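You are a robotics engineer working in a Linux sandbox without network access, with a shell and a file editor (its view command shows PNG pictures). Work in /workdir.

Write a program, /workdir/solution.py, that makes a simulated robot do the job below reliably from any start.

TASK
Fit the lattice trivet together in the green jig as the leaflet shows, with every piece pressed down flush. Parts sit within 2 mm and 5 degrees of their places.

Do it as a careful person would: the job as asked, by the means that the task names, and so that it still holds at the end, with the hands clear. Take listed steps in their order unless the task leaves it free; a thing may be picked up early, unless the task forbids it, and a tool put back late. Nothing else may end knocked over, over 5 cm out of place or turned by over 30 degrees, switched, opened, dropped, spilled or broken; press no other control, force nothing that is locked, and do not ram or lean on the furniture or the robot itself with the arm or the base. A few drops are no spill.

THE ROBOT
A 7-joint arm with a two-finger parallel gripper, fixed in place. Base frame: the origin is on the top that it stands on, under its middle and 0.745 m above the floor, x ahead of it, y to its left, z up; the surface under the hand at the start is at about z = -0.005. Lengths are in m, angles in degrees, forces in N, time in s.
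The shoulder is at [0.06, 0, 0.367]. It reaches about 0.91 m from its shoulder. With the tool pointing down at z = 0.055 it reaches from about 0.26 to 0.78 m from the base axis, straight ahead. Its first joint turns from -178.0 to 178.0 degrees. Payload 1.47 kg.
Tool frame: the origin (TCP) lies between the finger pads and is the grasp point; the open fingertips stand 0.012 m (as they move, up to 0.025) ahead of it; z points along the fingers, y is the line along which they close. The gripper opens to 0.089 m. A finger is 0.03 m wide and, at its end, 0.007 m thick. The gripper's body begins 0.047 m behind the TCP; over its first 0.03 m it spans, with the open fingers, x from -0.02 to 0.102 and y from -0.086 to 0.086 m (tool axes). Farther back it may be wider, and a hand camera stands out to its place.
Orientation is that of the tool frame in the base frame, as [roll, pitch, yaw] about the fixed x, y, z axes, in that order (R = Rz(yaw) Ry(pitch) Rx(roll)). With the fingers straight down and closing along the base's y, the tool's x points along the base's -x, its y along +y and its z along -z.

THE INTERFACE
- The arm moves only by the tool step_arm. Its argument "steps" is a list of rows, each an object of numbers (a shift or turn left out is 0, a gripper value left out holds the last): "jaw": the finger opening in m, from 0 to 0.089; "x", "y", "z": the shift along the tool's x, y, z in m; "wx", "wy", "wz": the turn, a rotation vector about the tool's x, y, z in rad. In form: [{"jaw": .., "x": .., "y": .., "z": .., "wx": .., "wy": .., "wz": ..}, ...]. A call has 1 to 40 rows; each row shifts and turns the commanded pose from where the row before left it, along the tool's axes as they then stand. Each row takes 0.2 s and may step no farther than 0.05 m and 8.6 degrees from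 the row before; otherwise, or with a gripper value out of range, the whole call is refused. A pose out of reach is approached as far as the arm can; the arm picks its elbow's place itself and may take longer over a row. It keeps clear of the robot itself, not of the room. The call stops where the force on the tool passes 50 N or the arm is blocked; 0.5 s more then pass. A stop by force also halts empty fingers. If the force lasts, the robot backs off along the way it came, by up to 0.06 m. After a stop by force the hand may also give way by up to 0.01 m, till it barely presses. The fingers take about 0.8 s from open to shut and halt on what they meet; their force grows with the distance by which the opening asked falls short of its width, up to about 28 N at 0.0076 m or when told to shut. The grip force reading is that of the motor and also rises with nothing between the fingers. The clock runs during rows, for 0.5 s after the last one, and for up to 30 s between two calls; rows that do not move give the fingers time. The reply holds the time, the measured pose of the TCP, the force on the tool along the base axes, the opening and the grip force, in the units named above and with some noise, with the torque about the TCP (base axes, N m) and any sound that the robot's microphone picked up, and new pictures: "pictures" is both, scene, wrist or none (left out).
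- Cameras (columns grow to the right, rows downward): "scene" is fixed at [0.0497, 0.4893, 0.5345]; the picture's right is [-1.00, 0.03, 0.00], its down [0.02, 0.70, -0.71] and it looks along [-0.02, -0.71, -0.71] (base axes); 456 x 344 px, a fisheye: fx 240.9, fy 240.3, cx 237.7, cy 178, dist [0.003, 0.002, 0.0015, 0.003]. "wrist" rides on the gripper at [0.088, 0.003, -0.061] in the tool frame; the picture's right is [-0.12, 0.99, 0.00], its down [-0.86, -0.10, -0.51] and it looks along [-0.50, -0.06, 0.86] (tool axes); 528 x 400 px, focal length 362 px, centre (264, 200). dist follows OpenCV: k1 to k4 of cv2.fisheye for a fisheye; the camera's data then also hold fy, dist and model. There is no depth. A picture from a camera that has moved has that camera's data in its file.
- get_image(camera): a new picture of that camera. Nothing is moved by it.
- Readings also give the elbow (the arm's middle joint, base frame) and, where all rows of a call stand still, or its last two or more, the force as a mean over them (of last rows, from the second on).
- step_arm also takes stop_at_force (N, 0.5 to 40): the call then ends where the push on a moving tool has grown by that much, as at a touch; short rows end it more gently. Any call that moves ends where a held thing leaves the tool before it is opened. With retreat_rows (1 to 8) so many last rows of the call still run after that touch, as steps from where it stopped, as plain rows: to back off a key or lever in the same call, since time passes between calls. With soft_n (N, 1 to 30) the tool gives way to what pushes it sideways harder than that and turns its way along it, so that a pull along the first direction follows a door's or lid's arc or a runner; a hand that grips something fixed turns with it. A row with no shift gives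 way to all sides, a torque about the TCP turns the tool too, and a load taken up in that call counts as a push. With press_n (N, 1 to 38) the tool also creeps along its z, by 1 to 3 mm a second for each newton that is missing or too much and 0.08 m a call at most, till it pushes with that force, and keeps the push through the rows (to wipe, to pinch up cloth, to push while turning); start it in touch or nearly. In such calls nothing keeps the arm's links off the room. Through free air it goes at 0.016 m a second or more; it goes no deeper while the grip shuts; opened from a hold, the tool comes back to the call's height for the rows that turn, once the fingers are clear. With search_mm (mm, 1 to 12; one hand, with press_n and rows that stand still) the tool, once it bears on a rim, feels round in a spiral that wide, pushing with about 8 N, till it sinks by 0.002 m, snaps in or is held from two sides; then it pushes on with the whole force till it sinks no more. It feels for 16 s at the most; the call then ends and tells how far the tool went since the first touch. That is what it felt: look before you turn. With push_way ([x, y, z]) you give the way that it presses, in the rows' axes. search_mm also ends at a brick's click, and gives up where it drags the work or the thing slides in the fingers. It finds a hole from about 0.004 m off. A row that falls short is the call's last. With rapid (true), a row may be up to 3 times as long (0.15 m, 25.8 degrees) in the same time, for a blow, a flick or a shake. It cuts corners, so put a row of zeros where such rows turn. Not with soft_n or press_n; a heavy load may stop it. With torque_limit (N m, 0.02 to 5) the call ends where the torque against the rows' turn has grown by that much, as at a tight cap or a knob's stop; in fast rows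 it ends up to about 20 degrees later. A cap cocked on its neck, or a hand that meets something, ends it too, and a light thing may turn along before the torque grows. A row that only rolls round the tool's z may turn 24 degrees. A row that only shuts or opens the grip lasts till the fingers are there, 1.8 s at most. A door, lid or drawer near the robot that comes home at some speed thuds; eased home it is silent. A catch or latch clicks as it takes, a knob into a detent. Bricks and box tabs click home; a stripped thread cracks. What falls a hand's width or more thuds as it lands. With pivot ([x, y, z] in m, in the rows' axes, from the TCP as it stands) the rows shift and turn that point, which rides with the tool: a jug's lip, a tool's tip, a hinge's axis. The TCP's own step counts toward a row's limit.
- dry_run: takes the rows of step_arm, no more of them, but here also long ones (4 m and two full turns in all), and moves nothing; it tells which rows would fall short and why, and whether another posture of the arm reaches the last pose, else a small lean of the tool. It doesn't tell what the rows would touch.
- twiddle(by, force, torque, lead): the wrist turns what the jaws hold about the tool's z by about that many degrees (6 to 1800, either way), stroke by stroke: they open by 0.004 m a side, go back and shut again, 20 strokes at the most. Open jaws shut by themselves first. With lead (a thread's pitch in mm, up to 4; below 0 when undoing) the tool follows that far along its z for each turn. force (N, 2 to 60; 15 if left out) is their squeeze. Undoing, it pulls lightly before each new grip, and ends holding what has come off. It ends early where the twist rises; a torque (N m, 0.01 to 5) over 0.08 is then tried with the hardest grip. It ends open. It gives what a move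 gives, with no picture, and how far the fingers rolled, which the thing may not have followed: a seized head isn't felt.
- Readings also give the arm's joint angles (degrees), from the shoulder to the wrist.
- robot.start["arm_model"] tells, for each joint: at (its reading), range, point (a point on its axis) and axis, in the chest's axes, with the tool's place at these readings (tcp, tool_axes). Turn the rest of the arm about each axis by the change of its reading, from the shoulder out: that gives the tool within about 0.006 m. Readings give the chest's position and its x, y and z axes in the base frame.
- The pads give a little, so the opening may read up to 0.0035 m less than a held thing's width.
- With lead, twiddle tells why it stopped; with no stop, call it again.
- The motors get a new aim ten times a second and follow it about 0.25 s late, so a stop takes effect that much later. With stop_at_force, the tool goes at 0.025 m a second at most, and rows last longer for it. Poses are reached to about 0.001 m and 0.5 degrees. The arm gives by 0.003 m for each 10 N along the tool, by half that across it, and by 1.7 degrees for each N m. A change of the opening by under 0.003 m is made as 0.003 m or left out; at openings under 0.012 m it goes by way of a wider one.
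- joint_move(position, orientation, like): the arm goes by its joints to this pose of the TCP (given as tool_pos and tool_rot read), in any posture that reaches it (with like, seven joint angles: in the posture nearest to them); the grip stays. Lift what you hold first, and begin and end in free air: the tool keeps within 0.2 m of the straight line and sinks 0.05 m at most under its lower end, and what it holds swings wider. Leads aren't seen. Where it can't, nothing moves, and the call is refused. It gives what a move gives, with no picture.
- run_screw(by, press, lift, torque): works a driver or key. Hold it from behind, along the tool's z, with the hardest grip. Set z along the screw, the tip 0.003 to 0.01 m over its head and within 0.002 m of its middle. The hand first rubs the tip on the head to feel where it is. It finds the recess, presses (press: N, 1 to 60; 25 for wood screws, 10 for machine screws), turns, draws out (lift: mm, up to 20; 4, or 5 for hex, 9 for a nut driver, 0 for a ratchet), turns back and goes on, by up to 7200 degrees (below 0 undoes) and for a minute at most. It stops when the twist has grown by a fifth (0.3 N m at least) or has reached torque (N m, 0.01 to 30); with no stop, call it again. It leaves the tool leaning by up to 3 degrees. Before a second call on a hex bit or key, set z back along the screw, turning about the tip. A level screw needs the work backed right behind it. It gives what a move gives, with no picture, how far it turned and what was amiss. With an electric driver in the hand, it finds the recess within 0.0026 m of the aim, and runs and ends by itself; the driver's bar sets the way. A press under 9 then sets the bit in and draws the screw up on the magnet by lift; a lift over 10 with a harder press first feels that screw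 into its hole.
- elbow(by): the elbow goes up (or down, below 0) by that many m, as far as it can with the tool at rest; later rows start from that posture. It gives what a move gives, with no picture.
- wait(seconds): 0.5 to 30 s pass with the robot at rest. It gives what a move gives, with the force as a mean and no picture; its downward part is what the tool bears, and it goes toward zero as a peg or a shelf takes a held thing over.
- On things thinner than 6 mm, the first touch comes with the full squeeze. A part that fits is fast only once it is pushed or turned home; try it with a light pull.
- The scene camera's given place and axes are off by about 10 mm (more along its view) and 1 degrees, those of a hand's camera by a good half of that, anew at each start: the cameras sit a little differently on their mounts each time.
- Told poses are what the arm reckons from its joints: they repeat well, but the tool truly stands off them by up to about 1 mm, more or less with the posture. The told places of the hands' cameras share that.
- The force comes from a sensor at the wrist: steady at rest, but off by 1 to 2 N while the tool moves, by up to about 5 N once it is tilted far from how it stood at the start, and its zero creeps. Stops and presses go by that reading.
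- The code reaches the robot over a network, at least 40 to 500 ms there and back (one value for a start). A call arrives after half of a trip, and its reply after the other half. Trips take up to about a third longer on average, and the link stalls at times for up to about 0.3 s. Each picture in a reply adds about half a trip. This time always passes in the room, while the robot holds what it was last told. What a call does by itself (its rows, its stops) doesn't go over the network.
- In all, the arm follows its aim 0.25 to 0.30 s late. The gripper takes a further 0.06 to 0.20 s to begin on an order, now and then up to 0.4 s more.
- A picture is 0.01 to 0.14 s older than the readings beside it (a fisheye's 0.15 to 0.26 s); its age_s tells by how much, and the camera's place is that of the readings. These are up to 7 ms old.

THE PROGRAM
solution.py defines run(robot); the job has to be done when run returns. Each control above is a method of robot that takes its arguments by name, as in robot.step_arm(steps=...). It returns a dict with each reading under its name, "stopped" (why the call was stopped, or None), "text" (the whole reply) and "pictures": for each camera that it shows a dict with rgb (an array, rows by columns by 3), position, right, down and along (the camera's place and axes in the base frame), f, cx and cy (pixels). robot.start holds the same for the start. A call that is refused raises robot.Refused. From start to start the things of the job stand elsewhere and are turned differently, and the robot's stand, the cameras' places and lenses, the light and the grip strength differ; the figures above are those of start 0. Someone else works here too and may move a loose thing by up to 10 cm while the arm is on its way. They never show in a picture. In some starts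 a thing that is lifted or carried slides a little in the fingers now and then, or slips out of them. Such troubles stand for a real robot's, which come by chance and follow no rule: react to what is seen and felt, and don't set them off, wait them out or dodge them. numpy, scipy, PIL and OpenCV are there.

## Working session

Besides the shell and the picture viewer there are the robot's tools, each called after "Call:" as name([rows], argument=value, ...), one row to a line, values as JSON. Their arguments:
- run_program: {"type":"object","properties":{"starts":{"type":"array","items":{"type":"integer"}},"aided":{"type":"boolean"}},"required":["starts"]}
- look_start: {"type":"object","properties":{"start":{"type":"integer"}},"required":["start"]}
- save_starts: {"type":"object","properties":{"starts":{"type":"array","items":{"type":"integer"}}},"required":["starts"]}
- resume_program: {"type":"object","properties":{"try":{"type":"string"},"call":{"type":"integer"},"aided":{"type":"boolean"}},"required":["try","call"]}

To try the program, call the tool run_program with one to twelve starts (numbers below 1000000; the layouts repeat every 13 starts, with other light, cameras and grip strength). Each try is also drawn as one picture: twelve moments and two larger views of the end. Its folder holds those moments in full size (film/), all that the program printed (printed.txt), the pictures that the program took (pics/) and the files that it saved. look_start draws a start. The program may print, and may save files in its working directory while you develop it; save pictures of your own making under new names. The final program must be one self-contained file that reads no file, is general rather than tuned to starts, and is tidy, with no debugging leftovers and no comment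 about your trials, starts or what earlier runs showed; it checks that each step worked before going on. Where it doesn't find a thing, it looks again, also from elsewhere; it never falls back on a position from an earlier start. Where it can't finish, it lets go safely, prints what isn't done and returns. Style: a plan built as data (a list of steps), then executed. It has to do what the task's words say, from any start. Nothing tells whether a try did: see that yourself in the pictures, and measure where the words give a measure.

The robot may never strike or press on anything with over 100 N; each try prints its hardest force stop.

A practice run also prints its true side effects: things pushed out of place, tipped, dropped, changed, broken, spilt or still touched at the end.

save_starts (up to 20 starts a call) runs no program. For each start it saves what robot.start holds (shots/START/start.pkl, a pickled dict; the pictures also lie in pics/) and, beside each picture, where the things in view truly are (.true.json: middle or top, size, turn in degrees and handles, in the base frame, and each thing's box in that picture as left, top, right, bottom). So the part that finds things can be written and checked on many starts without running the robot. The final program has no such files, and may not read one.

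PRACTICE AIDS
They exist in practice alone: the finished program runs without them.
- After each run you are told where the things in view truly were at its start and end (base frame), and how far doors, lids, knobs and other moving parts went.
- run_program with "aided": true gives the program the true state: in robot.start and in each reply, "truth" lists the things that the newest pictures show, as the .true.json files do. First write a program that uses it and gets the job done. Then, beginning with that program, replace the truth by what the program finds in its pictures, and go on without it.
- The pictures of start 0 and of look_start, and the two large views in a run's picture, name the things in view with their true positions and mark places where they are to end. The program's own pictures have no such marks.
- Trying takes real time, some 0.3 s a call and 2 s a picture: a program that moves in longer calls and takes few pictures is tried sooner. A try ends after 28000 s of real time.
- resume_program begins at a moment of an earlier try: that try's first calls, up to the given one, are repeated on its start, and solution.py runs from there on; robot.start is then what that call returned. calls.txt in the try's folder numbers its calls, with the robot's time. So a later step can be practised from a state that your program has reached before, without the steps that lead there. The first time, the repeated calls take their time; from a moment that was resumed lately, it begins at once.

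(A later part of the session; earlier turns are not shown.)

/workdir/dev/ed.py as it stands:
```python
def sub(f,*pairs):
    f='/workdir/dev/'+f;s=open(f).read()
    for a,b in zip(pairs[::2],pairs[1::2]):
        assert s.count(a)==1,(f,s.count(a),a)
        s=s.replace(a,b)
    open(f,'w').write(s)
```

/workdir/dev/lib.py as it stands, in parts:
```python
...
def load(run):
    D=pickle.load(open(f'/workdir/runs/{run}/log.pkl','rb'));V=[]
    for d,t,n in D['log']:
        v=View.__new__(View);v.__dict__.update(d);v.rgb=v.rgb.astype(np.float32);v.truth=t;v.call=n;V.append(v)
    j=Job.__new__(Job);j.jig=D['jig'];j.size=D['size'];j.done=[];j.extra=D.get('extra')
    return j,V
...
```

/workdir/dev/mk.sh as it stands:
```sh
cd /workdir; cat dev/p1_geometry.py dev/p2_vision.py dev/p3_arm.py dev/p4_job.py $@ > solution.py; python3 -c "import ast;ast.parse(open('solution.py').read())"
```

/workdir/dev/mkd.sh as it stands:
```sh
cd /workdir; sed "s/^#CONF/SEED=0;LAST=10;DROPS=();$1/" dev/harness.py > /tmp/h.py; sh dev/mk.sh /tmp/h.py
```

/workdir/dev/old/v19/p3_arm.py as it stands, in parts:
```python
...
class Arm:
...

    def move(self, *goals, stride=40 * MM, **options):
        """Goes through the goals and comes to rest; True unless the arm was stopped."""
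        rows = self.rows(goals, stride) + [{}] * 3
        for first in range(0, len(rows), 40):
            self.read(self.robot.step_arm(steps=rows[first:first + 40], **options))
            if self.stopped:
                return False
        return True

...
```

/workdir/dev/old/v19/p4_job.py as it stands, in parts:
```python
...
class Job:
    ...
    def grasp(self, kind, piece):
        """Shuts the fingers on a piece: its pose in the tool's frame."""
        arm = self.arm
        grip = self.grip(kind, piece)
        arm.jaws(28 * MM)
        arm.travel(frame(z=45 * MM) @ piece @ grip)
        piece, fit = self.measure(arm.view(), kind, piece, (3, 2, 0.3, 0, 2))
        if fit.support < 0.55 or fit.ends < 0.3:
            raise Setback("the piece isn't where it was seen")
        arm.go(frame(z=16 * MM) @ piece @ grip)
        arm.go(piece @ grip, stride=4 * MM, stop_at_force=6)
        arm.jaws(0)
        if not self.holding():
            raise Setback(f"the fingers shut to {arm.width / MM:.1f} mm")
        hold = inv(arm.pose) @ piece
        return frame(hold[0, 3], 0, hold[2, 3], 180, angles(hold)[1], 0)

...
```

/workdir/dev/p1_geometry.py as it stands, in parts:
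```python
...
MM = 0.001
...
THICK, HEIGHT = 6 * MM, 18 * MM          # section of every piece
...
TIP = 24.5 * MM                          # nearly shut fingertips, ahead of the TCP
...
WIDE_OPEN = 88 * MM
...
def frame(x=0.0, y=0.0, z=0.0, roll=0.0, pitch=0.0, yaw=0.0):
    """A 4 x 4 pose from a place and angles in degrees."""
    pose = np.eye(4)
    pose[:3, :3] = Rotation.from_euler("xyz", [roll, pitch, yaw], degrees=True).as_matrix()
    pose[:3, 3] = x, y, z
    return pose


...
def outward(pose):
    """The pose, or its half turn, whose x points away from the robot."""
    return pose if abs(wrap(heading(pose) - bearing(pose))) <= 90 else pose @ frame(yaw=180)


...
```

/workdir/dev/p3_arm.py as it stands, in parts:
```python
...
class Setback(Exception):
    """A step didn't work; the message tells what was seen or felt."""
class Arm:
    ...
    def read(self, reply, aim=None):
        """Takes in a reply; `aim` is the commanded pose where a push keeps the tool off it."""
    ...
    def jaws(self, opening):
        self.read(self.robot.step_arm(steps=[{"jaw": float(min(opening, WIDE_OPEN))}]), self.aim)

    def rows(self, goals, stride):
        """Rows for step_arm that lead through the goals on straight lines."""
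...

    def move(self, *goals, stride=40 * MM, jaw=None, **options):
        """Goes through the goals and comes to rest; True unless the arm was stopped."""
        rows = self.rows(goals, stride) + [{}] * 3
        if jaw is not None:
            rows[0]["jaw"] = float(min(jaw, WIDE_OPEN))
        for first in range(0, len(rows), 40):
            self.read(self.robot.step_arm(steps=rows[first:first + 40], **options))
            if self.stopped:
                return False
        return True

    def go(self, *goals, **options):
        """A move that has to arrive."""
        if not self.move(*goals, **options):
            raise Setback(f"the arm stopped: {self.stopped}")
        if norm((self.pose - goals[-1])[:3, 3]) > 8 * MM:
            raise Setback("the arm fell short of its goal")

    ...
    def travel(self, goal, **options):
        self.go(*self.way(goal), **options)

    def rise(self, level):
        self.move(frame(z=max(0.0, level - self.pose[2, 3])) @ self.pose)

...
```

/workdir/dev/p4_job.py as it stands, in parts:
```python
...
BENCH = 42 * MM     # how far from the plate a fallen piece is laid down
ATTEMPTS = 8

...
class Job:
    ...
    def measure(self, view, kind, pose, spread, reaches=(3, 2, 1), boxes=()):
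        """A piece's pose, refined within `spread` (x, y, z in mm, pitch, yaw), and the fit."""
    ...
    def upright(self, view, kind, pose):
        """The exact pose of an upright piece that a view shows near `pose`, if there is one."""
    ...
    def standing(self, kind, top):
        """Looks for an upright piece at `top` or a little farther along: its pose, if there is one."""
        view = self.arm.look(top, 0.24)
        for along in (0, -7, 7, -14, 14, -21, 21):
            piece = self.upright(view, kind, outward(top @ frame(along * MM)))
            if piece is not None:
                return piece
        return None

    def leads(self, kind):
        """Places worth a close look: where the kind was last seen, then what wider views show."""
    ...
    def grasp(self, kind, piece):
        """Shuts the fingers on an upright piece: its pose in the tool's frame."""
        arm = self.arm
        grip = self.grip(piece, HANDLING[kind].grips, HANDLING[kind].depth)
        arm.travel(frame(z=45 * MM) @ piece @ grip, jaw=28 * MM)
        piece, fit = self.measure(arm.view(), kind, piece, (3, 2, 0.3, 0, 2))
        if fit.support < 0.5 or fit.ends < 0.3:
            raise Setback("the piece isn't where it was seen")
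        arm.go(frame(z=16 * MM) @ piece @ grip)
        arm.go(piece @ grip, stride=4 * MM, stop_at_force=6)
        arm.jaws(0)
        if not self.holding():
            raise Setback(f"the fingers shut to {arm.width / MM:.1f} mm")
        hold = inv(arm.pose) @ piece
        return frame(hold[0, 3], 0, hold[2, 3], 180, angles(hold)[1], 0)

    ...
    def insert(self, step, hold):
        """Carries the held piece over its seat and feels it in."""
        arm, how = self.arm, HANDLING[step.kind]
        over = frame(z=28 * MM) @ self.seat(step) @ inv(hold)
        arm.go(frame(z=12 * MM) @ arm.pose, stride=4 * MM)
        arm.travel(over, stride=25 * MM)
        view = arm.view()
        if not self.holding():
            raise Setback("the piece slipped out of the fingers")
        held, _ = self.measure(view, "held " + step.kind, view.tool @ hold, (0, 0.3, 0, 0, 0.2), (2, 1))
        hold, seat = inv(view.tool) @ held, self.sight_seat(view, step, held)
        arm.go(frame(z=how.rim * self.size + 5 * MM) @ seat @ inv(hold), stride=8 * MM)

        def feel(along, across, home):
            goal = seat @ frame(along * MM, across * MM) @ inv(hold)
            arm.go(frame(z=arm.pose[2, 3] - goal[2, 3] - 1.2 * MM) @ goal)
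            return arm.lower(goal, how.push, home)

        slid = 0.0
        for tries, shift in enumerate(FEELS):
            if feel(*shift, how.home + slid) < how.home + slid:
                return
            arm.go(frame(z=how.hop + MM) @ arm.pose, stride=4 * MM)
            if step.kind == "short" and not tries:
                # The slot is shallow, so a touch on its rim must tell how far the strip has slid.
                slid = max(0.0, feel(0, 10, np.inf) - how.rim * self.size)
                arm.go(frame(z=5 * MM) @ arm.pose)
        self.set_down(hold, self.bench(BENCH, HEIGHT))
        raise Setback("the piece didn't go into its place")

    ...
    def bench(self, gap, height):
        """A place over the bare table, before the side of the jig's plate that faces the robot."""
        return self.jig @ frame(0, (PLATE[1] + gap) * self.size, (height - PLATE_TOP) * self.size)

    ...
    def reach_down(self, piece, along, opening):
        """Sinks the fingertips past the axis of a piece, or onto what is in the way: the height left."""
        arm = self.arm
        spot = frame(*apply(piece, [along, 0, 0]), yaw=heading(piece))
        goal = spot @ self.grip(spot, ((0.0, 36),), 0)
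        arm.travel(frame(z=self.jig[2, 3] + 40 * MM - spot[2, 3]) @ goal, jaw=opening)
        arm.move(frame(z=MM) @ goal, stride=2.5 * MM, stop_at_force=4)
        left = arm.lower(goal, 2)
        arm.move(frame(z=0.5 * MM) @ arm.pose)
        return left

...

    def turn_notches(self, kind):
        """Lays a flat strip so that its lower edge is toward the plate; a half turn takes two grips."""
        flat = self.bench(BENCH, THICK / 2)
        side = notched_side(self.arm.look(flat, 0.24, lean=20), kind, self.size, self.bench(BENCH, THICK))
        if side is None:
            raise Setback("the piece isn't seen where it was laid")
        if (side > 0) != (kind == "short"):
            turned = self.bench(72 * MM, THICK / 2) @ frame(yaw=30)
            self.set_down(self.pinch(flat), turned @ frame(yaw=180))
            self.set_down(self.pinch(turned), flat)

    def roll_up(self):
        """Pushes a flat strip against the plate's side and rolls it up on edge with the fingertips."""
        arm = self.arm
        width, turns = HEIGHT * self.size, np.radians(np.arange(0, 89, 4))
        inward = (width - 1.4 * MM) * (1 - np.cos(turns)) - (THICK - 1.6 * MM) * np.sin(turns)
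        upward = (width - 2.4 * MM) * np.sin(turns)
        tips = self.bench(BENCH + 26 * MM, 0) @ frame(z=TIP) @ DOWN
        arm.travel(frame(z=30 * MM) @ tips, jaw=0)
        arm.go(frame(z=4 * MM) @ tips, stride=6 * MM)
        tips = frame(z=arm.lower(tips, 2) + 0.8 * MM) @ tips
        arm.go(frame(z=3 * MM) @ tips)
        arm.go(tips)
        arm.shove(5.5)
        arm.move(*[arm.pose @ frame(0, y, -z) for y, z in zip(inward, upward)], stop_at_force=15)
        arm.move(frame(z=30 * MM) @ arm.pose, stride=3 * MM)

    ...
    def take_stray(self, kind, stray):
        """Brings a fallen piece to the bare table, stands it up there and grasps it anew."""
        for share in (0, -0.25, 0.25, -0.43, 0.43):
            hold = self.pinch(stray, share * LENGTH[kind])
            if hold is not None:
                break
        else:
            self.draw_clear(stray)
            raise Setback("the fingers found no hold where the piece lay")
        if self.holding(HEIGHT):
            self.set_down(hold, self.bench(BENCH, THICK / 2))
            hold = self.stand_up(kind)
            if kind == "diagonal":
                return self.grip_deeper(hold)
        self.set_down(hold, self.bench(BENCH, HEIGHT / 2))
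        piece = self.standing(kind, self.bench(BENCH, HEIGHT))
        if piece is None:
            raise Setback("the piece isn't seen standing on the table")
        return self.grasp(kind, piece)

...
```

```bash
cd /workdir && python3 - <<'E'
exec(open('/workdir/dev/ed.py').read())
sub('p3_arm.py','stride=40 * MM, jaw=None, **options','stride=40 * MM, **options','''        if jaw is not None:
            rows[0]["jaw"] = float(min(jaw, WIDE_OPEN))
''','')
sub('p4_job.py','''        arm.travel(frame(z=45 * MM) @ piece @ grip, jaw=28 * MM)
''','''        arm.jaws(28 * MM)
        arm.travel(frame(z=45 * MM) @ piece @ grip)
''','''        arm.travel(frame(z=self.jig[2, 3] + 40 * MM - spot[2, 3]) @ goal, jaw=opening)
''','''        arm.rise(self.jig[2, 3] + 40 * MM + TIP)
        arm.jaws(opening)
        arm.travel(frame(z=self.jig[2, 3] + 40 * MM - spot[2, 3]) @ goal)
''','''        arm.travel(frame(z=30 * MM) @ tips, jaw=0)
''','''        arm.jaws(0)
        arm.travel(frame(z=30 * MM) @ tips)
''','''            if step.kind == "short" and not tries:
                # The slot is shallow, so a touch on its rim must tell how far the strip has slid.
                slid = max(0.0, feel(0, 10, np.inf) - how.rim * self.size)
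                arm.go(frame(z=5 * MM) @ arm.pose)
''','''            if step.kind != "diagonal" and not tries:
                # A touch on the rim tells how far the strip has slid down in the fingers.
                arm.go(frame(z=how.rim * self.size + 10 * MM) @ seat @ inv(hold), stride=4 * MM)
                slid = max(0.0, feel(7, 10, np.inf) - how.rim * self.size)
                arm.go(frame(z=5 * MM) @ arm.pose)
''','ATTEMPTS = 8','ATTEMPTS = 12',
'''            if piece is not None:
                return piece
        return None
''','''            if piece is not None:
                upside_down = kind == "long" and self.measure(view, "short", piece, (1, 0, 0, 0, 0))[1].ends > 0.5
                return None if upside_down else piece
        return None
''',
'''            raise Setback("the piece isn't seen standing on the table")
''','''            self.lay_flat()
            raise Setback("the piece isn't seen standing the right way up")
''',
'''    def turn_notches(''','''    def lay_flat(self):
        """Tips a piece that stands before the plate onto its face."""
        self.reach_down(self.bench(BENCH - 16 * MM, HEIGHT), 0.0, 0)
        self.arm.move(frame(*self.jig[:3, 1] * 20 * MM) @ self.arm.pose, stride=2 * MM, stop_at_force=5)

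    def turn_notches(''')
E
cat > dev/t10.py <<'E'
exec(open('/workdir/dev/lib.py').read())
import re
for f in sorted(glob.glob('/workdir/runs/0[3-5]*/out.txt')):
    run=f.split('/')[-2];j=None
    L=open(f).read().split('\n')
    for i,l in enumerate(L):
        if l.startswith(' view') and ('set_down' in L[i-1] or 'bring_down' in L[i-1]) and 'upright' in L[i+1] and 'diag' not in L[i+1]:
            if j is None: j,V=load(run);j.colour={}
            kind=L[i+1].split()[2];v=V[int(l.split()[1])];top=j.bench(BENCH,HEIGHT)
            for a in (0,-7,7,-14,14,-21,21):
                p=j.upright(v,kind,outward(top@frame(a*MM)))
                if p is not None: break
            print(run[:3]+run[9:],kind[0],a,None if p is None else '%.2f'%j.measure(v,'short',p,(1,0,0,0,0))[1].ends,end='; ')
E
OMP_NUM_THREADS=1 python3 dev/t10.py; sh dev/mkd.sh "LAST=10;DROPS=(3,7,8);ATTEMPTS=7;SEED=2"
```

```text
0331 l 21 None; 0331 l 21 None; 0334 s 21 None; 0334 l 21 None; 0334 l 21 None; 0334 l 21 None; 0339 l 21 None; 0339 l 21 None; 04110 s 0 0.75; 04110 l 0 0.00; 0413 s 7 0.91; 0413 l 7 0.00; 0414 s 0 0.78; 0415 s 0 0.78; 0415 l -7 0.00; 0418 s -7 0.81; 0418 l -21 0.00; 045107 s 0 0.78; 045107 s 0 0.94; 045115 l -14 0.00; 051126 s 14 0.94; 051129 s 0 0.97; 051129 s 0 0.88; 051134 l -7 0.00; 051134 l 7 0.00; 
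```

Call:
run_program(starts=[121,8,3,5,10], aided=true)

```text
start 121: the program ran to its end; ended at 2268 s after 1547 calls; force stops 0; side effects: none; picture: runs/054_start121/film.png
truly, at the start (base frame, m): short trivet strip middle [0.163, 0.613, 0.017], turned -76.0 degrees; long trivet strip middle [0.406, 0.678, 0.017], turned 77.0 degrees; short trivet strip middle [0.205, 0.623, 0.017], turned -76.0 degrees; long trivet strip middle [0.448, 0.668, 0.017], turned 77.0 degrees; short trivet strip middle [0.247, 0.633, 0.017], turned -76.0 degrees; long trivet strip middle [0.49, 0.658, 0.017], turned 77.0 degrees; pale diagonal middle [0.272, 0.187, 0.017], turned 76.0 degrees; pale diagonal middle [0.314, 0.177, 0.017], turned 76.0 degrees; worn sleeve middle [0.28, -0.054, 0.036], turned -135.0 degrees; diagonal holder middle [0.251, 0.192, 0.007], turned -104.0 degrees; leaflet middle [0.576, 0.354, 0.122], turned -96.0 degrees; drum washer middle [0.247, -0.231, 0.124], turned -93.0 degrees
truly, at the end (base frame, m): short trivet strip middle [0.365, 0.354, 0.019], turned 177.0 degrees; long trivet strip middle [0.367, 0.404, 0.019], turned 87.0 degrees; short trivet strip middle [0.367, 0.404, 0.019], turned 177.0 degrees; long trivet strip middle [0.417, 0.402, 0.019], turned 87.0 degrees; short trivet strip middle [0.369, 0.454, 0.019], turned 177.0 degrees; long trivet strip middle [0.317, 0.406, 0.019], turned 87.0 degrees; pale diagonal middle [0.393, 0.428, 0.019], turned 132.0 degrees; pale diagonal middle [0.343, 0.43, 0.019], turned 42.0 degrees; pale diagonal middle [0.26, 0.411, 0.002], turned 88.0 degrees; diagonal holder middle [0.252, 0.192, 0.007], turned -104.0 degrees; short strip holder middle [0.204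, 0.623, 0.007], turned -76.0 degrees; leaflet middle [0.576, 0.354, 0.122], turned -96.0 degrees; long strip holder middle [0.449, 0.668, 0.007], turned -103.0 degrees
diagonal 2: the piece didn't go into its place
diagonal 3: its top is -6.8 mm off flush
diagonal 3: the piece couldn't be stood on edge
diagonal 3: the fingers found no hold where the piece lay
diagonal 3: the fingers found no hold where the piece lay
diagonal 3: the arm stopped: stopped in row 3: the held thing left the tool; the commanded pose is now the measured one
diagonal 3: the piece couldn't be stood on edge
Stopped: diagonal 3 couldn't be fitted. Not done: diagonal 3, diagonal 4.

start 8: the program ran to its end; ended at 1961 s after 1436 calls; force stops 0; side effects: none; picture: runs/054_start8/film.png
truly, at the start (base frame, m): short trivet strip middle [0.731, -0.035, 0.014], turned 171.0 degrees; long trivet strip middle [0.776, -0.272, 0.014], turned -11.0 degrees; short trivet strip middle [0.715, -0.078, 0.014], turned 171.0 degrees; long trivet strip middle [0.767, -0.315, 0.014], turned -11.0 degrees; short trivet strip middle [0.709, -0.121, 0.014], turned 171.0 degrees; long trivet strip middle [0.758, -0.358, 0.014], turned -11.0 degrees; pale diagonal middle [0.277, -0.113, 0.014], turned -14.0 degrees; pale diagonal middle [0.266, -0.156, 0.014], turned -14.0 degrees; pale diagonal middle [0.256, -0.199, 0.014], turned -14.0 degrees; pale diagonal middle [0.245, -0.242, 0.014], turned -14.0 degrees; diagonal holder middle [0.261, -0.177, 0.004], turned 166.0 degrees; short strip holder middle [0.715, -0.078, 0.004], turned 171.0 degrees; leaflet middle [0.455, -0.529, 0.122], turned -173.0 degrees
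truly, at the end (base frame, m): short trivet strip middle [0.57, -0.302, 0.016], turned 97.0 degrees; long trivet strip middle [0.519, -0.308, 0.016], turned -173.0 degrees; short trivet strip middle [0.519, -0.308, 0.016], turned 97.0 degrees; long trivet strip middle [0.525, -0.359, 0.016], turned 7.0 degrees; short trivet strip middle [0.469, -0.314, 0.016], turned 97.0 degrees; long trivet strip middle [0.513, -0.258, 0.016], turned 7.0 degrees; pale diagonal middle [0.548, -0.331, 0.016], turned 52.0 degrees; pale diagonal middle [0.542, -0.28, 0.016], turned -39.0 degrees; pale diagonal middle [0.497, -0.337, 0.016], turned -38.0 degrees; pale diagonal middle [0.491, -0.286, 0.016], turned 52.0 degrees; leaflet middle [0.455, -0.529, 0.122], turned -173.0 degrees; long strip holder middle [0.767, -0.316, 0.004], turned 169.0 degrees; diagonal holder middle [0.261, -0.177, 0.004], turned 166.0 degrees; short strip holder middle [0.715, -0.078, 0.004], turned 171.0 degrees
diagonal 3: the fingers found no hold where the piece lay
diagonal 3: the piece couldn't be stood on edge
diagonal 3: the fingers found no hold where the piece lay
diagonal 3: the arm didn't sink: stopped in row 1: the held thing left the tool; the commanded pose is now the measured one
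diagonal 3: the arm stopped: stopped in row 4: the held thing left the tool; the commanded pose is now the measured one
The trivet is fitted together and pressed flush.

start 3: the program ran to its end; ended at 1919 s after 1159 calls; force stops 0; side effects: none; picture: runs/054_start3/film.png
truly, at the start (base frame, m): short trivet strip middle [0.6, -0.118, 0.018], turned 164.0 degrees; long trivet strip middle [0.678, -0.414, 0.018], turned 6.0 degrees; short trivet strip middle [0.588, -0.16, 0.018], turned 164.0 degrees; long trivet strip middle [0.683, -0.458, 0.018], turned 6.0 degrees; short trivet strip middle [0.576, -0.203, 0.018], turned 164.0 degrees; long trivet strip middle [0.688, -0.502, 0.018], turned 6.0 degrees; pale diagonal middle [0.254, -0.306, 0.018], turned -47.0 degrees; pale diagonal middle [0.222, -0.336, 0.018], turned -47.0 degrees; pale diagonal middle [0.19, -0.367, 0.018], turned -47.0 degrees; pale diagonal middle [0.158, -0.397, 0.018], turned -47.0 degrees; short strip holder middle [0.588, -0.16, 0.008], turned 164.0 degrees; diagonal holder middle [0.206, -0.351, 0.008], turned 133.0 degrees
truly, at the end (base frame, m): short trivet strip middle [0.459, -0.392, 0.02], turned 89.0 degrees; long trivet strip middle [0.459, -0.393, 0.02], turned 179.0 degrees; short trivet strip middle [0.408, -0.391, 0.02], turned 89.0 degrees; long trivet strip middle [0.458, -0.443, 0.02], turned -1.0 degrees; short trivet strip middle [0.51, -0.394, 0.02], turned 89.0 degrees; long trivet strip middle [0.46, -0.342, 0.02], turned -1.0 degrees; pale diagonal middle [0.484, -0.419, 0.02], turned 44.0 degrees; pale diagonal middle [0.485, -0.368, 0.02], turned -47.0 degrees; pale diagonal middle [0.433, -0.418, 0.02], turned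 -46.0 degrees; pale diagonal middle [0.434, -0.367, 0.02], turned 44.0 degrees; leaflet middle [0.334, -0.598, 0.127], turned -178.0 degrees; diagonal holder middle [0.205, -0.352, 0.008], turned 133.0 degrees; long strip holder middle [0.683, -0.427, 0.008], turned 176.0 degrees; short strip holder middle [0.588, -0.16, 0.008], turned 165.0 degrees
long strip 1: the piece isn't seen standing the right way up
long strip 1: the piece isn't seen standing the right way up
The trivet is fitted together and pressed flush.

start 5: the program ran to its end; ended at 2315 s after 1912 calls; force stops 0; side effects: none; picture: runs/054_start5/film.png
truly, at the start (base frame, m): short trivet strip middle [0.602, -0.087, 0.014], turned -157.0 degrees; long trivet strip middle [0.729, -0.269, 0.014], turned 3.0 degrees; short trivet strip middle [0.608, -0.132, 0.014], turned -157.0 degrees; long trivet strip middle [0.732, -0.311, 0.014], turned 3.0 degrees; short trivet strip middle [0.635, -0.165, 0.014], turned -157.0 degrees; long trivet strip middle [0.734, -0.354, 0.014], turned 3.0 degrees; pale diagonal middle [0.247, -0.259, 0.014], turned -4.0 degrees; pale diagonal middle [0.244, -0.302, 0.014], turned -4.0 degrees; pale diagonal middle [0.241, -0.344, 0.014], turned -4.0 degrees; short strip holder middle [0.618, -0.126, 0.003], turned -157.0 degrees
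truly, at the end (base frame, m): 
long strip 1: the piece didn't go into its place
long strip 1: the piece didn't go into its place
long strip 1: the piece didn't go into its place
long strip 1: the fingers found no hold where the piece lay
long strip 1: the fingers found no hold where the piece lay
long strip 1: the piece didn't go into its place
Stopped: long strip 1 couldn't be fitted. Not done: long strip 1, long strip 2, long strip 3, diagonal 1, diagonal 2, diagonal 3, diagonal 4.

start 10: the program ran to its end; ended at 2353 s after 1296 calls; force stops 1, the hardest at 50 N; side effects: none; picture: runs/054_start10/film.png
truly, at the start (base frame, m): short trivet strip middle [0.612, -0.088, 0.016], turned -150.0 degrees; long trivet strip middle [0.764, -0.341, 0.016], turned -6.0 degrees; short trivet strip middle [0.635, -0.129, 0.016], turned -150.0 degrees; long trivet strip middle [0.759, -0.387, 0.016], turned -6.0 degrees; short trivet strip middle [0.658, -0.169, 0.016], turned -150.0 degrees; long trivet strip middle [0.755, -0.433, 0.016], turned -6.0 degrees; pale diagonal middle [0.317, -0.115, 0.016], turned -4.0 degrees; pale diagonal middle [0.314, -0.161, 0.016], turned -3.0 degrees; pale diagonal middle [0.31, -0.207, 0.016], turned -4.0 degrees; pale diagonal middle [0.307, -0.253, 0.016], turned -4.0 degrees; worn sleeve middle [0.052, -0.276, 0.033], turned -126.0 degrees; diagonal holder middle [0.312, -0.184, 0.005], turned 176.0 degrees; leaflet middle [0.386, -0.545, 0.12], turned 176.0 degrees
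truly, at the end (base frame, m): short trivet strip middle [0.441, -0.349, 0.018], turned 92.0 degrees; long trivet strip middle [0.494, -0.347, 0.018], turned 2.0 degrees; short trivet strip middle [0.494, -0.347, 0.018], turned 92.0 degrees; long trivet strip middle [0.496, -0.4, 0.018], turned 2.0 degrees; short trivet strip middle [0.548, -0.345, 0.018], turned 92.0 degrees; long trivet strip middle [0.492, -0.294, 0.018], turned 2.0 degrees; pale diagonal middle [0.522, -0.372, 0.018], turned 47.0 degrees; pale diagonal middle [0.52, -0.319, 0.018], turned -43.0 degrees; pale diagonal middle [0.468, -0.375, 0.018], turned -43.0 degrees; pale diagonal middle [0.467, -0.321, 0.018], turned 47.0 degrees; leaflet middle [0.386, -0.545, 0.12], turned 176.0 degrees; diagonal holder middle [0.312, -0.185, 0.005], turned 177.0 degrees; short strip holder middle [0.635, -0.129, 0.005], turned -150.0 degrees; long strip holder middle [0.761, -0.356, 0.005], turned 169.0 degrees
diagonal 3: the piece couldn't be stood on edge
diagonal 3: the fingers found no hold where the piece lay
diagonal 3: the piece couldn't be stood on edge
diagonal 3: the fingers found no hold where the piece lay
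The trivet is fitted together and pressed flush.
```

```bash
cd /workdir; ls; ls dev; wc -l dev/p*.py; cat dev/mk.sh dev/mkd.sh dev/mkx.sh dev/o.sh; cat dev/p1_geometry.py
```

```text
data
dev
pics
runs
shots
solution.py
start0
base.py
coarse.py
ed.py
f1.py
fs.py
geo.py
harness.py
lay.py
lib.py
mk.sh
mkd.sh
mkx.sh
mont.py
o.sh
old
p1_geometry.py
p2_vision.py
p3_arm.py
p4_job.py
r1.py
show.py
st.py
st2.py
t1.py
t10.py
t2.py
t3.py
t4.py
t5.py
t6.py
t7.py
t8.py
t9.py
tv.py
x1.py
x10.py
x11.py
x12.py
x13.py
x14.py
x15.py
x2.py
x3.py
x4.py
x5.py
x6.py
x7.py
x8.py
x9.py
  104 dev/p1_geometry.py
  323 dev/p2_vision.py
  138 dev/p3_arm.py
  508 dev/p4_job.py
 1073 total
cd /workdir; cat dev/p1_geometry.py dev/p2_vision.py dev/p3_arm.py dev/p4_job.py $@ > solution.py; python3 -c "import ast;ast.parse(open('solution.py').read())"
cd /workdir; sed "s/^#CONF/SEED=0;LAST=10;DROPS=();$1/" dev/harness.py > /tmp/h.py; sh dev/mk.sh /tmp/h.py
# mkx.sh RUN xfile "conf"
cd /workdir; python3 -c "
import pickle;D=pickle.load(open('runs/$1/log.pkl','rb'));print('JIG=',D['jig'].tolist(),';SIZE=',D['size'],';ERR=',D['error'].tolist(),';$3',sep='')" > /tmp/c.py; sh dev/mk.sh $2 /tmp/c.py
# condensed log: sh dev/o.sh RUN [pattern of first line] [lines]
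sed -n "/${2:-===== short strip 1}/,\$p" /workdir/runs/$1/out.txt | grep -v 'pressF\|^END\|  seat \|lower roll_up\|lower reach_down\|measure grasp' | sed 's/^ view \([0-9]*\) .*/v\1/; s/array//g; s/  */ /g; s/ off .* call/ call/; s/the commanded pose.*//' | awk '/^v[0-9]/{printf "%s ",$0;next}{print}' | head -${3:-40} | cut -c1-170
from contextlib import suppress
from dataclasses import dataclass
from itertools import product

import cv2
import numpy as np
from numpy.linalg import inv, norm
from scipy.ndimage import gaussian_filter1d
from scipy.optimize import least_squares
from scipy.spatial.transform import Rotation

MM = 0.001

# The kit at size 1; its true size is measured on the jig.
PITCH = 52 * MM                          # between neighbouring strips
THICK, HEIGHT = 6 * MM, 18 * MM          # section of every piece
LENGTH = {"short": 140 * MM, "long": 176 * MM, "diagonal": 64.6 * MM}
SLOT = 3.4 * MM                          # half the width of a slot in the jig
NOTCH = 4.2 * MM                         # half the mouth of a notch
BEVEL = 0.8 * MM                         # round the top of a diagonal
INNER = (88.4 * MM, 70.4 * MM)           # half sizes of the jig's pale frame ...
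OUTER = (98.4 * MM, 80.4 * MM)
PLATE = (114 * MM, 96 * MM)              # ... and of its green plate
PLATE_TOP = 12 * MM                      # over the table
SHOULDER = 4.5 * MM                      # foot of the blocks' chamfer, over the plate
HOLDER_FLOOR = 10 * MM                   # floor of a holder's slot, over the table

# The robot.
SHOULDER_AT = np.array([0.06, 0.0, 0.367])
WRIST = (76 * MM, 247 * MM)              # the wrist centre, beside and behind the TCP ...
SPAN = (0.24, 0.64)                      # ... and how near to and far from the shoulder it may be
GIVE = 0.55 * MM                         # how far the tool lags its aim for each newton
TIP = 24.5 * MM                          # nearly shut fingertips, ahead of the TCP
FINGER = 15 * MM                         # half the width of a finger
WIDE_OPEN = 88 * MM
DOWN = np.diag([1.0, -1.0, -1.0, 1.0])   # fingers down, hand camera toward +x


# ---------------------------------------------------------------- geometry

def frame(x=0.0, y=0.0, z=0.0, roll=0.0, pitch=0.0, yaw=0.0):
    """A 4 x 4 pose from a place and angles in degrees."""
    pose = np.eye(4)
    pose[:3, :3] = Rotation.from_euler("xyz", [roll, pitch, yaw], degrees=True).as_matrix()
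    pose[:3, 3] = x, y, z
    return pose


def angles(pose):
    return Rotation.from_matrix(pose[:3, :3]).as_euler("xyz", degrees=True)


def apply(pose, points):
    return np.asarray(points) @ pose[:3, :3].T + pose[:3, 3]


def scaled(size):
    return np.diag([size, size, size, 1.0])


def wrap(angle, period=360.0):
    return (angle + period / 2) % period - period / 2


def heading(pose):
    return np.degrees(np.arctan2(pose[1, 0], pose[0, 0]))


def bearing(pose):
    """The direction from the arm's first axis to a pose."""
    x, y, _ = pose[:3, 3] - SHOULDER_AT
    return np.degrees(np.arctan2(y, x))


def radius(pose):
    return norm((pose[:3, 3] - SHOULDER_AT)[:2])


def apart(a, b):
    return norm(a[:2, 3] - b[:2, 3])


def outward(pose):
    """The pose, or its half turn, whose x points away from the robot."""
    return pose if abs(wrap(heading(pose) - bearing(pose))) <= 90 else pose @ frame(yaw=180)


def in_reach(tool):
    x, y, z = apply(inv(tool), SHOULDER_AT)
    return SPAN[0] < np.hypot(np.hypot(x, y) - WRIST[0], z + WRIST[1]) < SPAN[1]


def hidden(eye, points, boxes):
    """Which points one of the boxes, each (pose, half sizes), hides from the eye."""
    result = np.zeros(len(points), bool)
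    for pose, half in boxes:
        start = apply(inv(pose), eye)
        ray = apply(inv(pose), points) - start + 1e-12
        a, b = (-np.array(half) - start) / ray, (np.array(half) - start) / ray
        enter, leave = np.minimum(a, b).max(1), np.maximum(a, b).min(1)
        result |= (enter < leave) & (enter < 1) & (leave > 0)
    return result
```

```bash
cd /workdir; cat dev/p2_vision.py
```

```text
# ---------------------------------------------------------------- pictures

def told_pose(picture):
    pose = np.eye(4)
    pose[:3] = np.transpose([picture[key] for key in ("right", "down", "along", "position")])
    return pose


class View:
    """A picture of the hand camera, with the camera's and the tool's pose."""

    def __init__(self, picture, width, mount, mount_error):
        self.rgb = picture["rgb"].astype(np.float32)
        self.focal = picture["f"]
        self.middle = np.array([picture["cx"], picture["cy"]]) - 0.5
        self.told = told_pose(picture)
        self.camera = self.told @ mount_error
        self.tool = self.told @ inv(mount)
        self.fingers = [(self.tool @ frame(y=side * (width / 2 + 11 * MM), z=TIP - 38 * MM),
                         (FINGER + 2 * MM, 12.5 * MM, 40 * MM)) for side in (-1, 1)]

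    def pixels(self, seen):
        """The pixels of points given in the camera's frame."""
        return self.middle + self.focal * seen[..., :2] / np.maximum(seen[..., 2:], 1e-4)

    def project(self, points):
        return self.pixels(apply(inv(self.camera), points))

    def shows(self, pixels, border=4):
        return ((pixels > border) & (pixels < 2 * self.middle - border)).all(-1)

    def colours(self, pixels):
        """The colours at a two-dimensional array of pixels."""
        return cv2.remap(self.rgb, pixels.astype(np.float32), None, cv2.INTER_LINEAR,
                         borderMode=cv2.BORDER_REPLICATE)


class Plan:
    """A view redrawn as a map of a level plane round `centre`, in log colours."""

    def __init__(self, view, centre, half, cell):
        steps = np.arange(-half, half, cell)
        x, y = np.meshgrid(steps, steps)
        self.cell = cell
        self.points = np.stack([x, y, 0 * x], -1) + centre[:3, 3]
        pixels = view.project(self.points)
        behind = hidden(view.camera[:3, 3], self.points.reshape(-1, 3), view.fingers)
        self.valid = view.shows(pixels, 0) & ~behind.reshape(x.shape)
        self.log = np.log(cv2.GaussianBlur(view.colours(pixels), (0, 0), 0.7) + 8)

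    def stencil(self, half, yaw):
        """The distances along and across a turned template, for each of its cells."""
        steps = np.arange(-int(half / self.cell), int(half / self.cell) + 1) * self.cell
        u, v = np.meshgrid(steps, steps)
        c, s = np.cos(np.radians(yaw)), np.sin(np.radians(yaw))
        return abs(u * c + v * s), abs(v * c - u * s)

    def ridges(self, image, width):
        """How far things narrower than `width` rise over their surroundings."""
        disc = cv2.getStructuringElement(cv2.MORPH_ELLIPSE, (int(width / self.cell) | 1,) * 2)
        return cv2.morphologyEx(image, cv2.MORPH_TOPHAT, disc)


def spot_jig(view):
    """The best match for the green plate with its pale frame: (score, pose, size)."""
    plan = Plan(view, frame(*view.camera[:2, 3], PLATE_TOP), 0.56, 4 * MM)
    green = plan.log[..., 1] - plan.log[..., 0]
    green[~plan.valid] = np.median(green[plan.valid])
    best = (-1.0, None, None)
    for size, yaw in product((0.88, 0.94, 1.0, 1.06, 1.12), range(0, 180, 5)):
        x, y = plan.stencil(0.17 * size, yaw)
        field_, ring, plate, window = [(x < a * size) & (y < b * size) for a, b in (
            (PITCH + SLOT,) * 2, OUTER, PLATE, np.add(PLATE, 12 * MM))]
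        window = window.astype(np.float32) / window.sum()
        pattern = field_ | plate & ~ring
        share = (pattern * window).sum()
        spread = cv2.filter2D(green ** 2, -1, window) - cv2.filter2D(green, -1, window) ** 2
        score = cv2.filter2D(green, -1, (pattern - share) * window)
        score /= np.sqrt((spread + 1e-3) * share * (1 - share))
        at = np.unravel_index(score.argmax(), score.shape)
        if score[at] > best[0]:
            best = (score[at], frame(*plan.points[at], yaw=yaw) @ frame(z=-SHOULDER), size)
    return best


# Weights of the log colours in which a piece stands out: strips are dark red, diagonals pale.
DARK_RED, PALE = np.float32([7.0, -9.4, 1.4]), np.float32([0.0, 2.0, 0.0])
STANDS_OUT = {"short": DARK_RED, "long": DARK_RED, "diagonal": PALE}


def spot_pieces(view, kind, size, around, half):
    """Rough poses of bars like a `kind` of piece whose tops are level with `around`."""
    sunk = 0 if kind == "diagonal" else HEIGHT / 3
    plan = Plan(view, frame(z=-sunk) @ around, half, 1.5 * MM)
    bars = np.clip(plan.ridges(plan.log @ STANDS_OUT[kind], 28 * MM) - 0.4, 0, 1)
    bars = cv2.GaussianBlur(bars * plan.valid, (0, 0), 0.8)
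    end = LENGTH[kind] * size / 2
    yaws, scores = np.arange(0, 180, 2), []
    for yaw in yaws:
        x, y = plan.stencil(end + 22 * MM, yaw)
        body, line = x < end, np.exp(-(y / (3.5 * MM)) ** 2)
        tips = line * (abs(x - end) < 14 * MM)
        parts = ((body * line, 0.6), (body * tips, 0.6), (~body * tips, -0.6),
                 (body & (abs(y - 16 * MM) < 3 * MM), -1.0))
        scores.append(cv2.filter2D(bars, -1, sum(w * part / part.sum() for part, w in parts)))
    turn, score = np.argmax(scores, 0), np.max(scores, 0)
    found = []
    while len(found) < 10 and score.max() > 0.62:
        at = np.unravel_index(score.argmax(), score.shape)
        pose = frame(*plan.points[at], yaw=yaws[turn[at]]) @ frame(z=sunk)
        found.append((score[at], pose))
        local = abs(apply(inv(pose), plan.points))
        score[(local[..., 0] < end) & (local[..., 1] < 15 * MM)] = 0
    return found


def notched_side(view, kind, size, face):
    """Toward which side, +1 or -1 in y, the notches of a strip open that lies flat near `face`."""
    length, width = round(LENGTH[kind] / MM), round(HEIGHT / MM)
    x, y = np.meshgrid(np.arange(length + 30) - length / 2 - 14.5, np.arange(width + 16) - width / 2 - 7.5)
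    points = apply(face @ scaled(size * MM), np.stack([x, y, 0 * x], -1))
    red = np.log(view.colours(view.project(points)) + 8) @ DARK_RED
    x, y = x[4:-4, 11:-11], y[4:-4, 11:-11]
    body = (abs(x) < length / 2) & (abs(y) < width / 2)
    notches = abs(wrap(x * MM, PITCH)) < THICK / 2
    scores = {side: cv2.matchTemplate(red, np.float32(body & ~(notches & (side * y > 0))),
                                      cv2.TM_CCOEFF_NORMED).max() for side in (-1, 1)}
    side = max(scores, key=scores.get)
    return side if scores[side] > 0.6 else None


def arrivals(before, after, colour, level):
    """A map of the pixels of `after` where something of a colour has come to since `before`."""
    rows, columns = np.indices(after.rgb.shape[:2])
    rays = np.dstack([(np.dstack([columns, rows]) - after.middle) / after.focal, 0 * rows + 1])
    rays, eye = rays @ after.camera[:3, :3].T, after.camera[:3, 3]
    pixels = before.project(eye + rays * (level - eye[2]) / rays[..., 2:])
    old, new = [np.log(cv2.GaussianBlur(rgb, (0, 0), 1.0) + 8) for rgb in (before.colours(pixels), after.rgb)]
    change = np.clip(100 * (new - old) + 128, 0, 255).astype(np.uint8)
    change = norm(change - cv2.medianBlur(change, 61).astype(np.float32), axis=2) / 100
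    shade = (new - colour).mean(2)
    tint = norm(new - colour - shade[..., None], axis=2)
    alike = np.exp(-(tint / 0.2) ** 2 - (shade / 0.9) ** 4)
    found = np.float32(np.clip(change / 0.04 - 1, 0, 1) * alike * before.shows(pixels, 0))
    return cv2.morphologyEx(found, cv2.MORPH_OPEN, np.ones((3, 3)))


def spot_stray(pairs, colour, length, table):
    """The middle and axis of a piece that lies somewhere new in pairs of views (before, after)."""
    steps, heights = np.arange(-0.3, 0.3, 2 * MM), np.arange(0, 46 * MM, 2 * MM)
    points = np.stack(np.meshgrid(steps, steps, heights), -1) + table[:3, 3]
    room = np.zeros(points.shape[:3])
    for before, after in pairs:
        found = cv2.GaussianBlur(arrivals(before, after, colour, table[2, 3] + HEIGHT), (0, 0), 3.5)
        pixels = np.float32(after.project(points)).reshape(len(steps), -1, 2)
        room += cv2.remap(found, pixels, None, cv2.INTER_LINEAR).reshape(room.shape) / len(pairs)
    best = room.max(2) * (np.hypot(steps, steps[:, None]) < 0.28)
    count, labels = cv2.connectedComponents(np.uint8(best > max(0.15, 0.6 * best.max())))
    for label in sorted(range(1, count), key=lambda label: -best[labels == label].sum()):
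        blob = labels == label
        ridge, weights = points[blob, room.argmax(2)[blob]], best[blob] ** 4
        middle = np.average(ridge, 0, weights)
        offsets = (ridge - middle)[:, :2]
        way = np.linalg.eigh(offsets.T * weights @ offsets)[1][:, 1]
        if 0.55 < np.ptp(offsets @ way) / length < 1.5:
            slope = np.polyfit(offsets @ way, ridge[:, 2], 1, w=np.sqrt(weights))[0]
            return outward(frame(*middle, 0, *np.degrees([-np.arctan(slope), np.arctan2(way[1], way[0])])))
    return None


# ---------------------------------------------------------------- fitting outlines to edges

def outline(edges, z, spacing):
    """Points and outward normals along edges (from, to), mirrored into all four quadrants.

    The solid lies to the left of each edge."""
    points, normals = [], []
    for (a, b), flip in product(np.array(edges, float), product((1, -1), repeat=2)):
        count = max(2, round(norm(b - a) / spacing))
        way = (b - a) / norm(b - a)
        for share in np.arange(1, count + 1) / (count + 1):
            points.append([*(a + share * (b - a)) * flip, z])
            normals.append([way[1] * flip[0], -way[0] * flip[1], 0.0])
    return np.array(points), np.array(normals)


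def jig_outline():
    """Where the jig's pale wood borders on its green plate."""
    edges, near, far = [], PITCH - SLOT, PITCH + SLOT
    for order in (1, -1):
        (a, b), (c, d) = INNER[::order], OUTER[::order]
        side = [((c, 0), (c, d)), ((far, near), (far, SLOT)), ((far, b), (far, far)),
                ((far, SLOT), (a, SLOT)), ((a, near), (far, near)), ((a, far), (a, near))]
        edges += [(p[::order], q[::order])[::order] for p, q in side]
    return outline(edges, SHOULDER, 3.5 * MM)


def piece_outline(kind, notched):
    """The rim of a piece's top face; a piece's frame lies in the middle of that face."""
    end, side = LENGTH[kind] / 2, THICK / 2
    if kind == "diagonal":
        tip = [((end - a, a), (end - b, b)) for a, b in ((0, side / 2), (side / 2, side))]
        return outline(tip + [((end - side, side), (0, side))], -BEVEL, 2 * MM)
    spans = [(NOTCH, PITCH - NOTCH), (PITCH + NOTCH, end)] if notched else [(0, end)]
    edges = []
    for a, b in spans:
        edges += [((b, -side / 3), (b, side)), ((b, side), (a, side))]
        edges += [((a, side), (a, -side / 3))] if a else []
    return outline(edges, 0, 3 * MM)


OUTLINE = {"jig": jig_outline(),
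           **{kind: piece_outline(kind, kind == "short") for kind in LENGTH},
           **{"held " + kind: piece_outline(kind, False) for kind in LENGTH}}


@dataclass
class Marks:
    """The edge found in a picture near each visible point of an outline."""
    points: np.ndarray
    outward: np.ndarray
    pixels: np.ndarray
    across: np.ndarray
    found: np.ndarray

    def errors(self, view, seen):
        """The distance in pixels from each point, posed in the camera's frame, to its edge."""
        miss = ((view.pixels(apply(seen, self.points)) - self.pixels) * self.across).sum(1)
        return np.where(self.found, miss, 9.0)


def find_edges(view, kind, seen, reach, boxes):
    """Looks for an outline's edges up to `reach` from where the pose `seen` puts them."""
    points, outward = OUTLINE[kind]
    if kind.startswith("held"):
        # In free air the silhouette is clearest: the foot of every face that shows.
        shown = ((inv(seen)[:3, 3] - points) * outward).sum(1, keepdims=True) > 0
        points = np.where(shown, points * [1, 1, -1] - [0, 0, HEIGHT], points)
    at = view.pixels(apply(seen, points))
    keep = view.shows(at) & ~hidden(view.camera[:3, 3], apply(view.camera @ seen, points),
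                                    view.fingers + list(boxes))
    if kind == "jig":
        # Only where the foot of the chamfer is itself the border to the green.
        ray = points - inv(seen)[:3, 3]
        slope = (ray * outward).sum(1) / -ray[:, 2]
        keep &= (slope < 0.9) & (slope > (-0.08 if reach < 2 * MM else -1.0))
    points, outward, at = points[keep], outward[keep], at[keep]
    if not keep.any():
        return Marks(points, outward, at, at, keep[keep])
    along = view.pixels(apply(seen, points + MM * np.cross(outward, [0, 0, 1]))) - at
    along /= norm(along, axis=1, keepdims=True)
    across = along[:, ::-1] * [1, -1]
    span = ((view.pixels(apply(seen, points + reach * outward)) - at) * across).sum(1, keepdims=True)
    across, span = across * np.sign(span), np.clip(abs(span), 1.5, 40)
    steps = np.arange(-span.max() - 4, span.max() + 4, 0.5)
    line = at[:, None] + steps[:, None] * across[:, None]
    profile = np.mean([view.colours(line + k * along[:, None]) for k in (-1, 0, 1)], 0)
    rise = gaussian_filter1d(profile, 1.4, axis=1, order=1)
    level = gaussian_filter1d(profile, 3, axis=1).mean(2) + 15
    strength = -rise[..., 0] if kind == "jig" else norm(rise, axis=2)
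    peaks = (strength >= np.roll(strength, 1, 1)) & (strength > np.roll(strength, -1, 1))
    peaks = strength * (peaks & (abs(steps) < span) & (strength > 0.035 * level))
    # The innermost clear edge is the top's; side faces and shadows lie beyond it.
    clear = {"short": 0.25, "long": 0.25, "diagonal": 0.6}.get(kind, 1.0)
    best = (peaks >= clear * peaks.max(1, keepdims=True)).argmax(1)
    a, b, c = [strength[np.arange(len(at)), best + k] for k in (-1, 0, 1)]
    shift = steps[best] + 0.25 * (a - c) / np.minimum(a - 2 * b + c, -1e-6)
    return Marks(points, outward, at + shift[:, None] * across, across, peaks.any(1))


@dataclass
class Fit:
    values: np.ndarray      # the fitted numbers
    doubt: np.ndarray       # their standard deviations
    support: float          # the share of the visible outline that lies on edges
    ends: float             # the same for the edges that run across the thing's length
    count: int              # how many points of the outline were visible


def fit_outlines(sights, poses, spread, reaches, boxes=()):
    """Fits numbers, expected within `spread` of zero, so that outlines lie on edges.

    `sights` lists (view, kind), and poses(numbers) gives the pose of each in its camera's frame."""
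    spread = np.array(spread, float)
    x = np.zeros(len(spread))
    for reach in reaches:
        marks = [find_edges(view, kind, seen, reach * MM, boxes)
                 for (view, kind), seen in zip(sights, poses(x * spread))]
        soft = max(0.35, 0.4 * reach)

        def errors(x):
            return np.concatenate([m.errors(view, seen)
                                   for m, (view, _), seen in zip(marks, sights, poses(x * spread))])

        def cost(x):
            miss = errors(x) / soft
            return np.r_[np.sign(miss) * np.sqrt(np.log1p(miss ** 2)), x]

        result = least_squares(cost, x, max_nfev=12)
        x = result.x
    good = abs(errors(x)) < 1.0
    crosswise = np.concatenate([abs(m.outward[:, 0]) > 0.5 for m in marks])
    doubt = np.sqrt(np.diag(inv(result.jac.T @ result.jac))) * spread
    return Fit(x * spread, doubt, good.sum() / max(len(good), 1),
               good[crosswise].sum() / max(crosswise.sum(), 1), len(good))


def calibrate(views, jig, size, mount_error, height_doubt=10 * MM):
    """Refines the jig's pose and size and the error of the camera's told place, all together."""
    def unpack(v):
        return jig @ frame(*v[:3], yaw=v[3]), size + v[4], mount_error @ frame(*v[5:11])

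    def poses(v):
        pose, grown, error = unpack(v)
        return [inv(view.told @ error @ frame(*slack)) @ pose @ scaled(grown)
                for view, slack in zip(views, v[11:].reshape(-1, 6))]

    spread = [10 * MM, 10 * MM, height_doubt, 3, 0.05] + [6 * MM] * 3 + [0.6] * 3
    spread += ([0.25 * MM] * 3 + [0.04] * 3) * len(views)
    fit = fit_outlines([(view, "jig") for view in views], poses, spread, (16, 10, 6, 3, 1.9, 1))
    return (*unpack(fit.values), fit.support)
```

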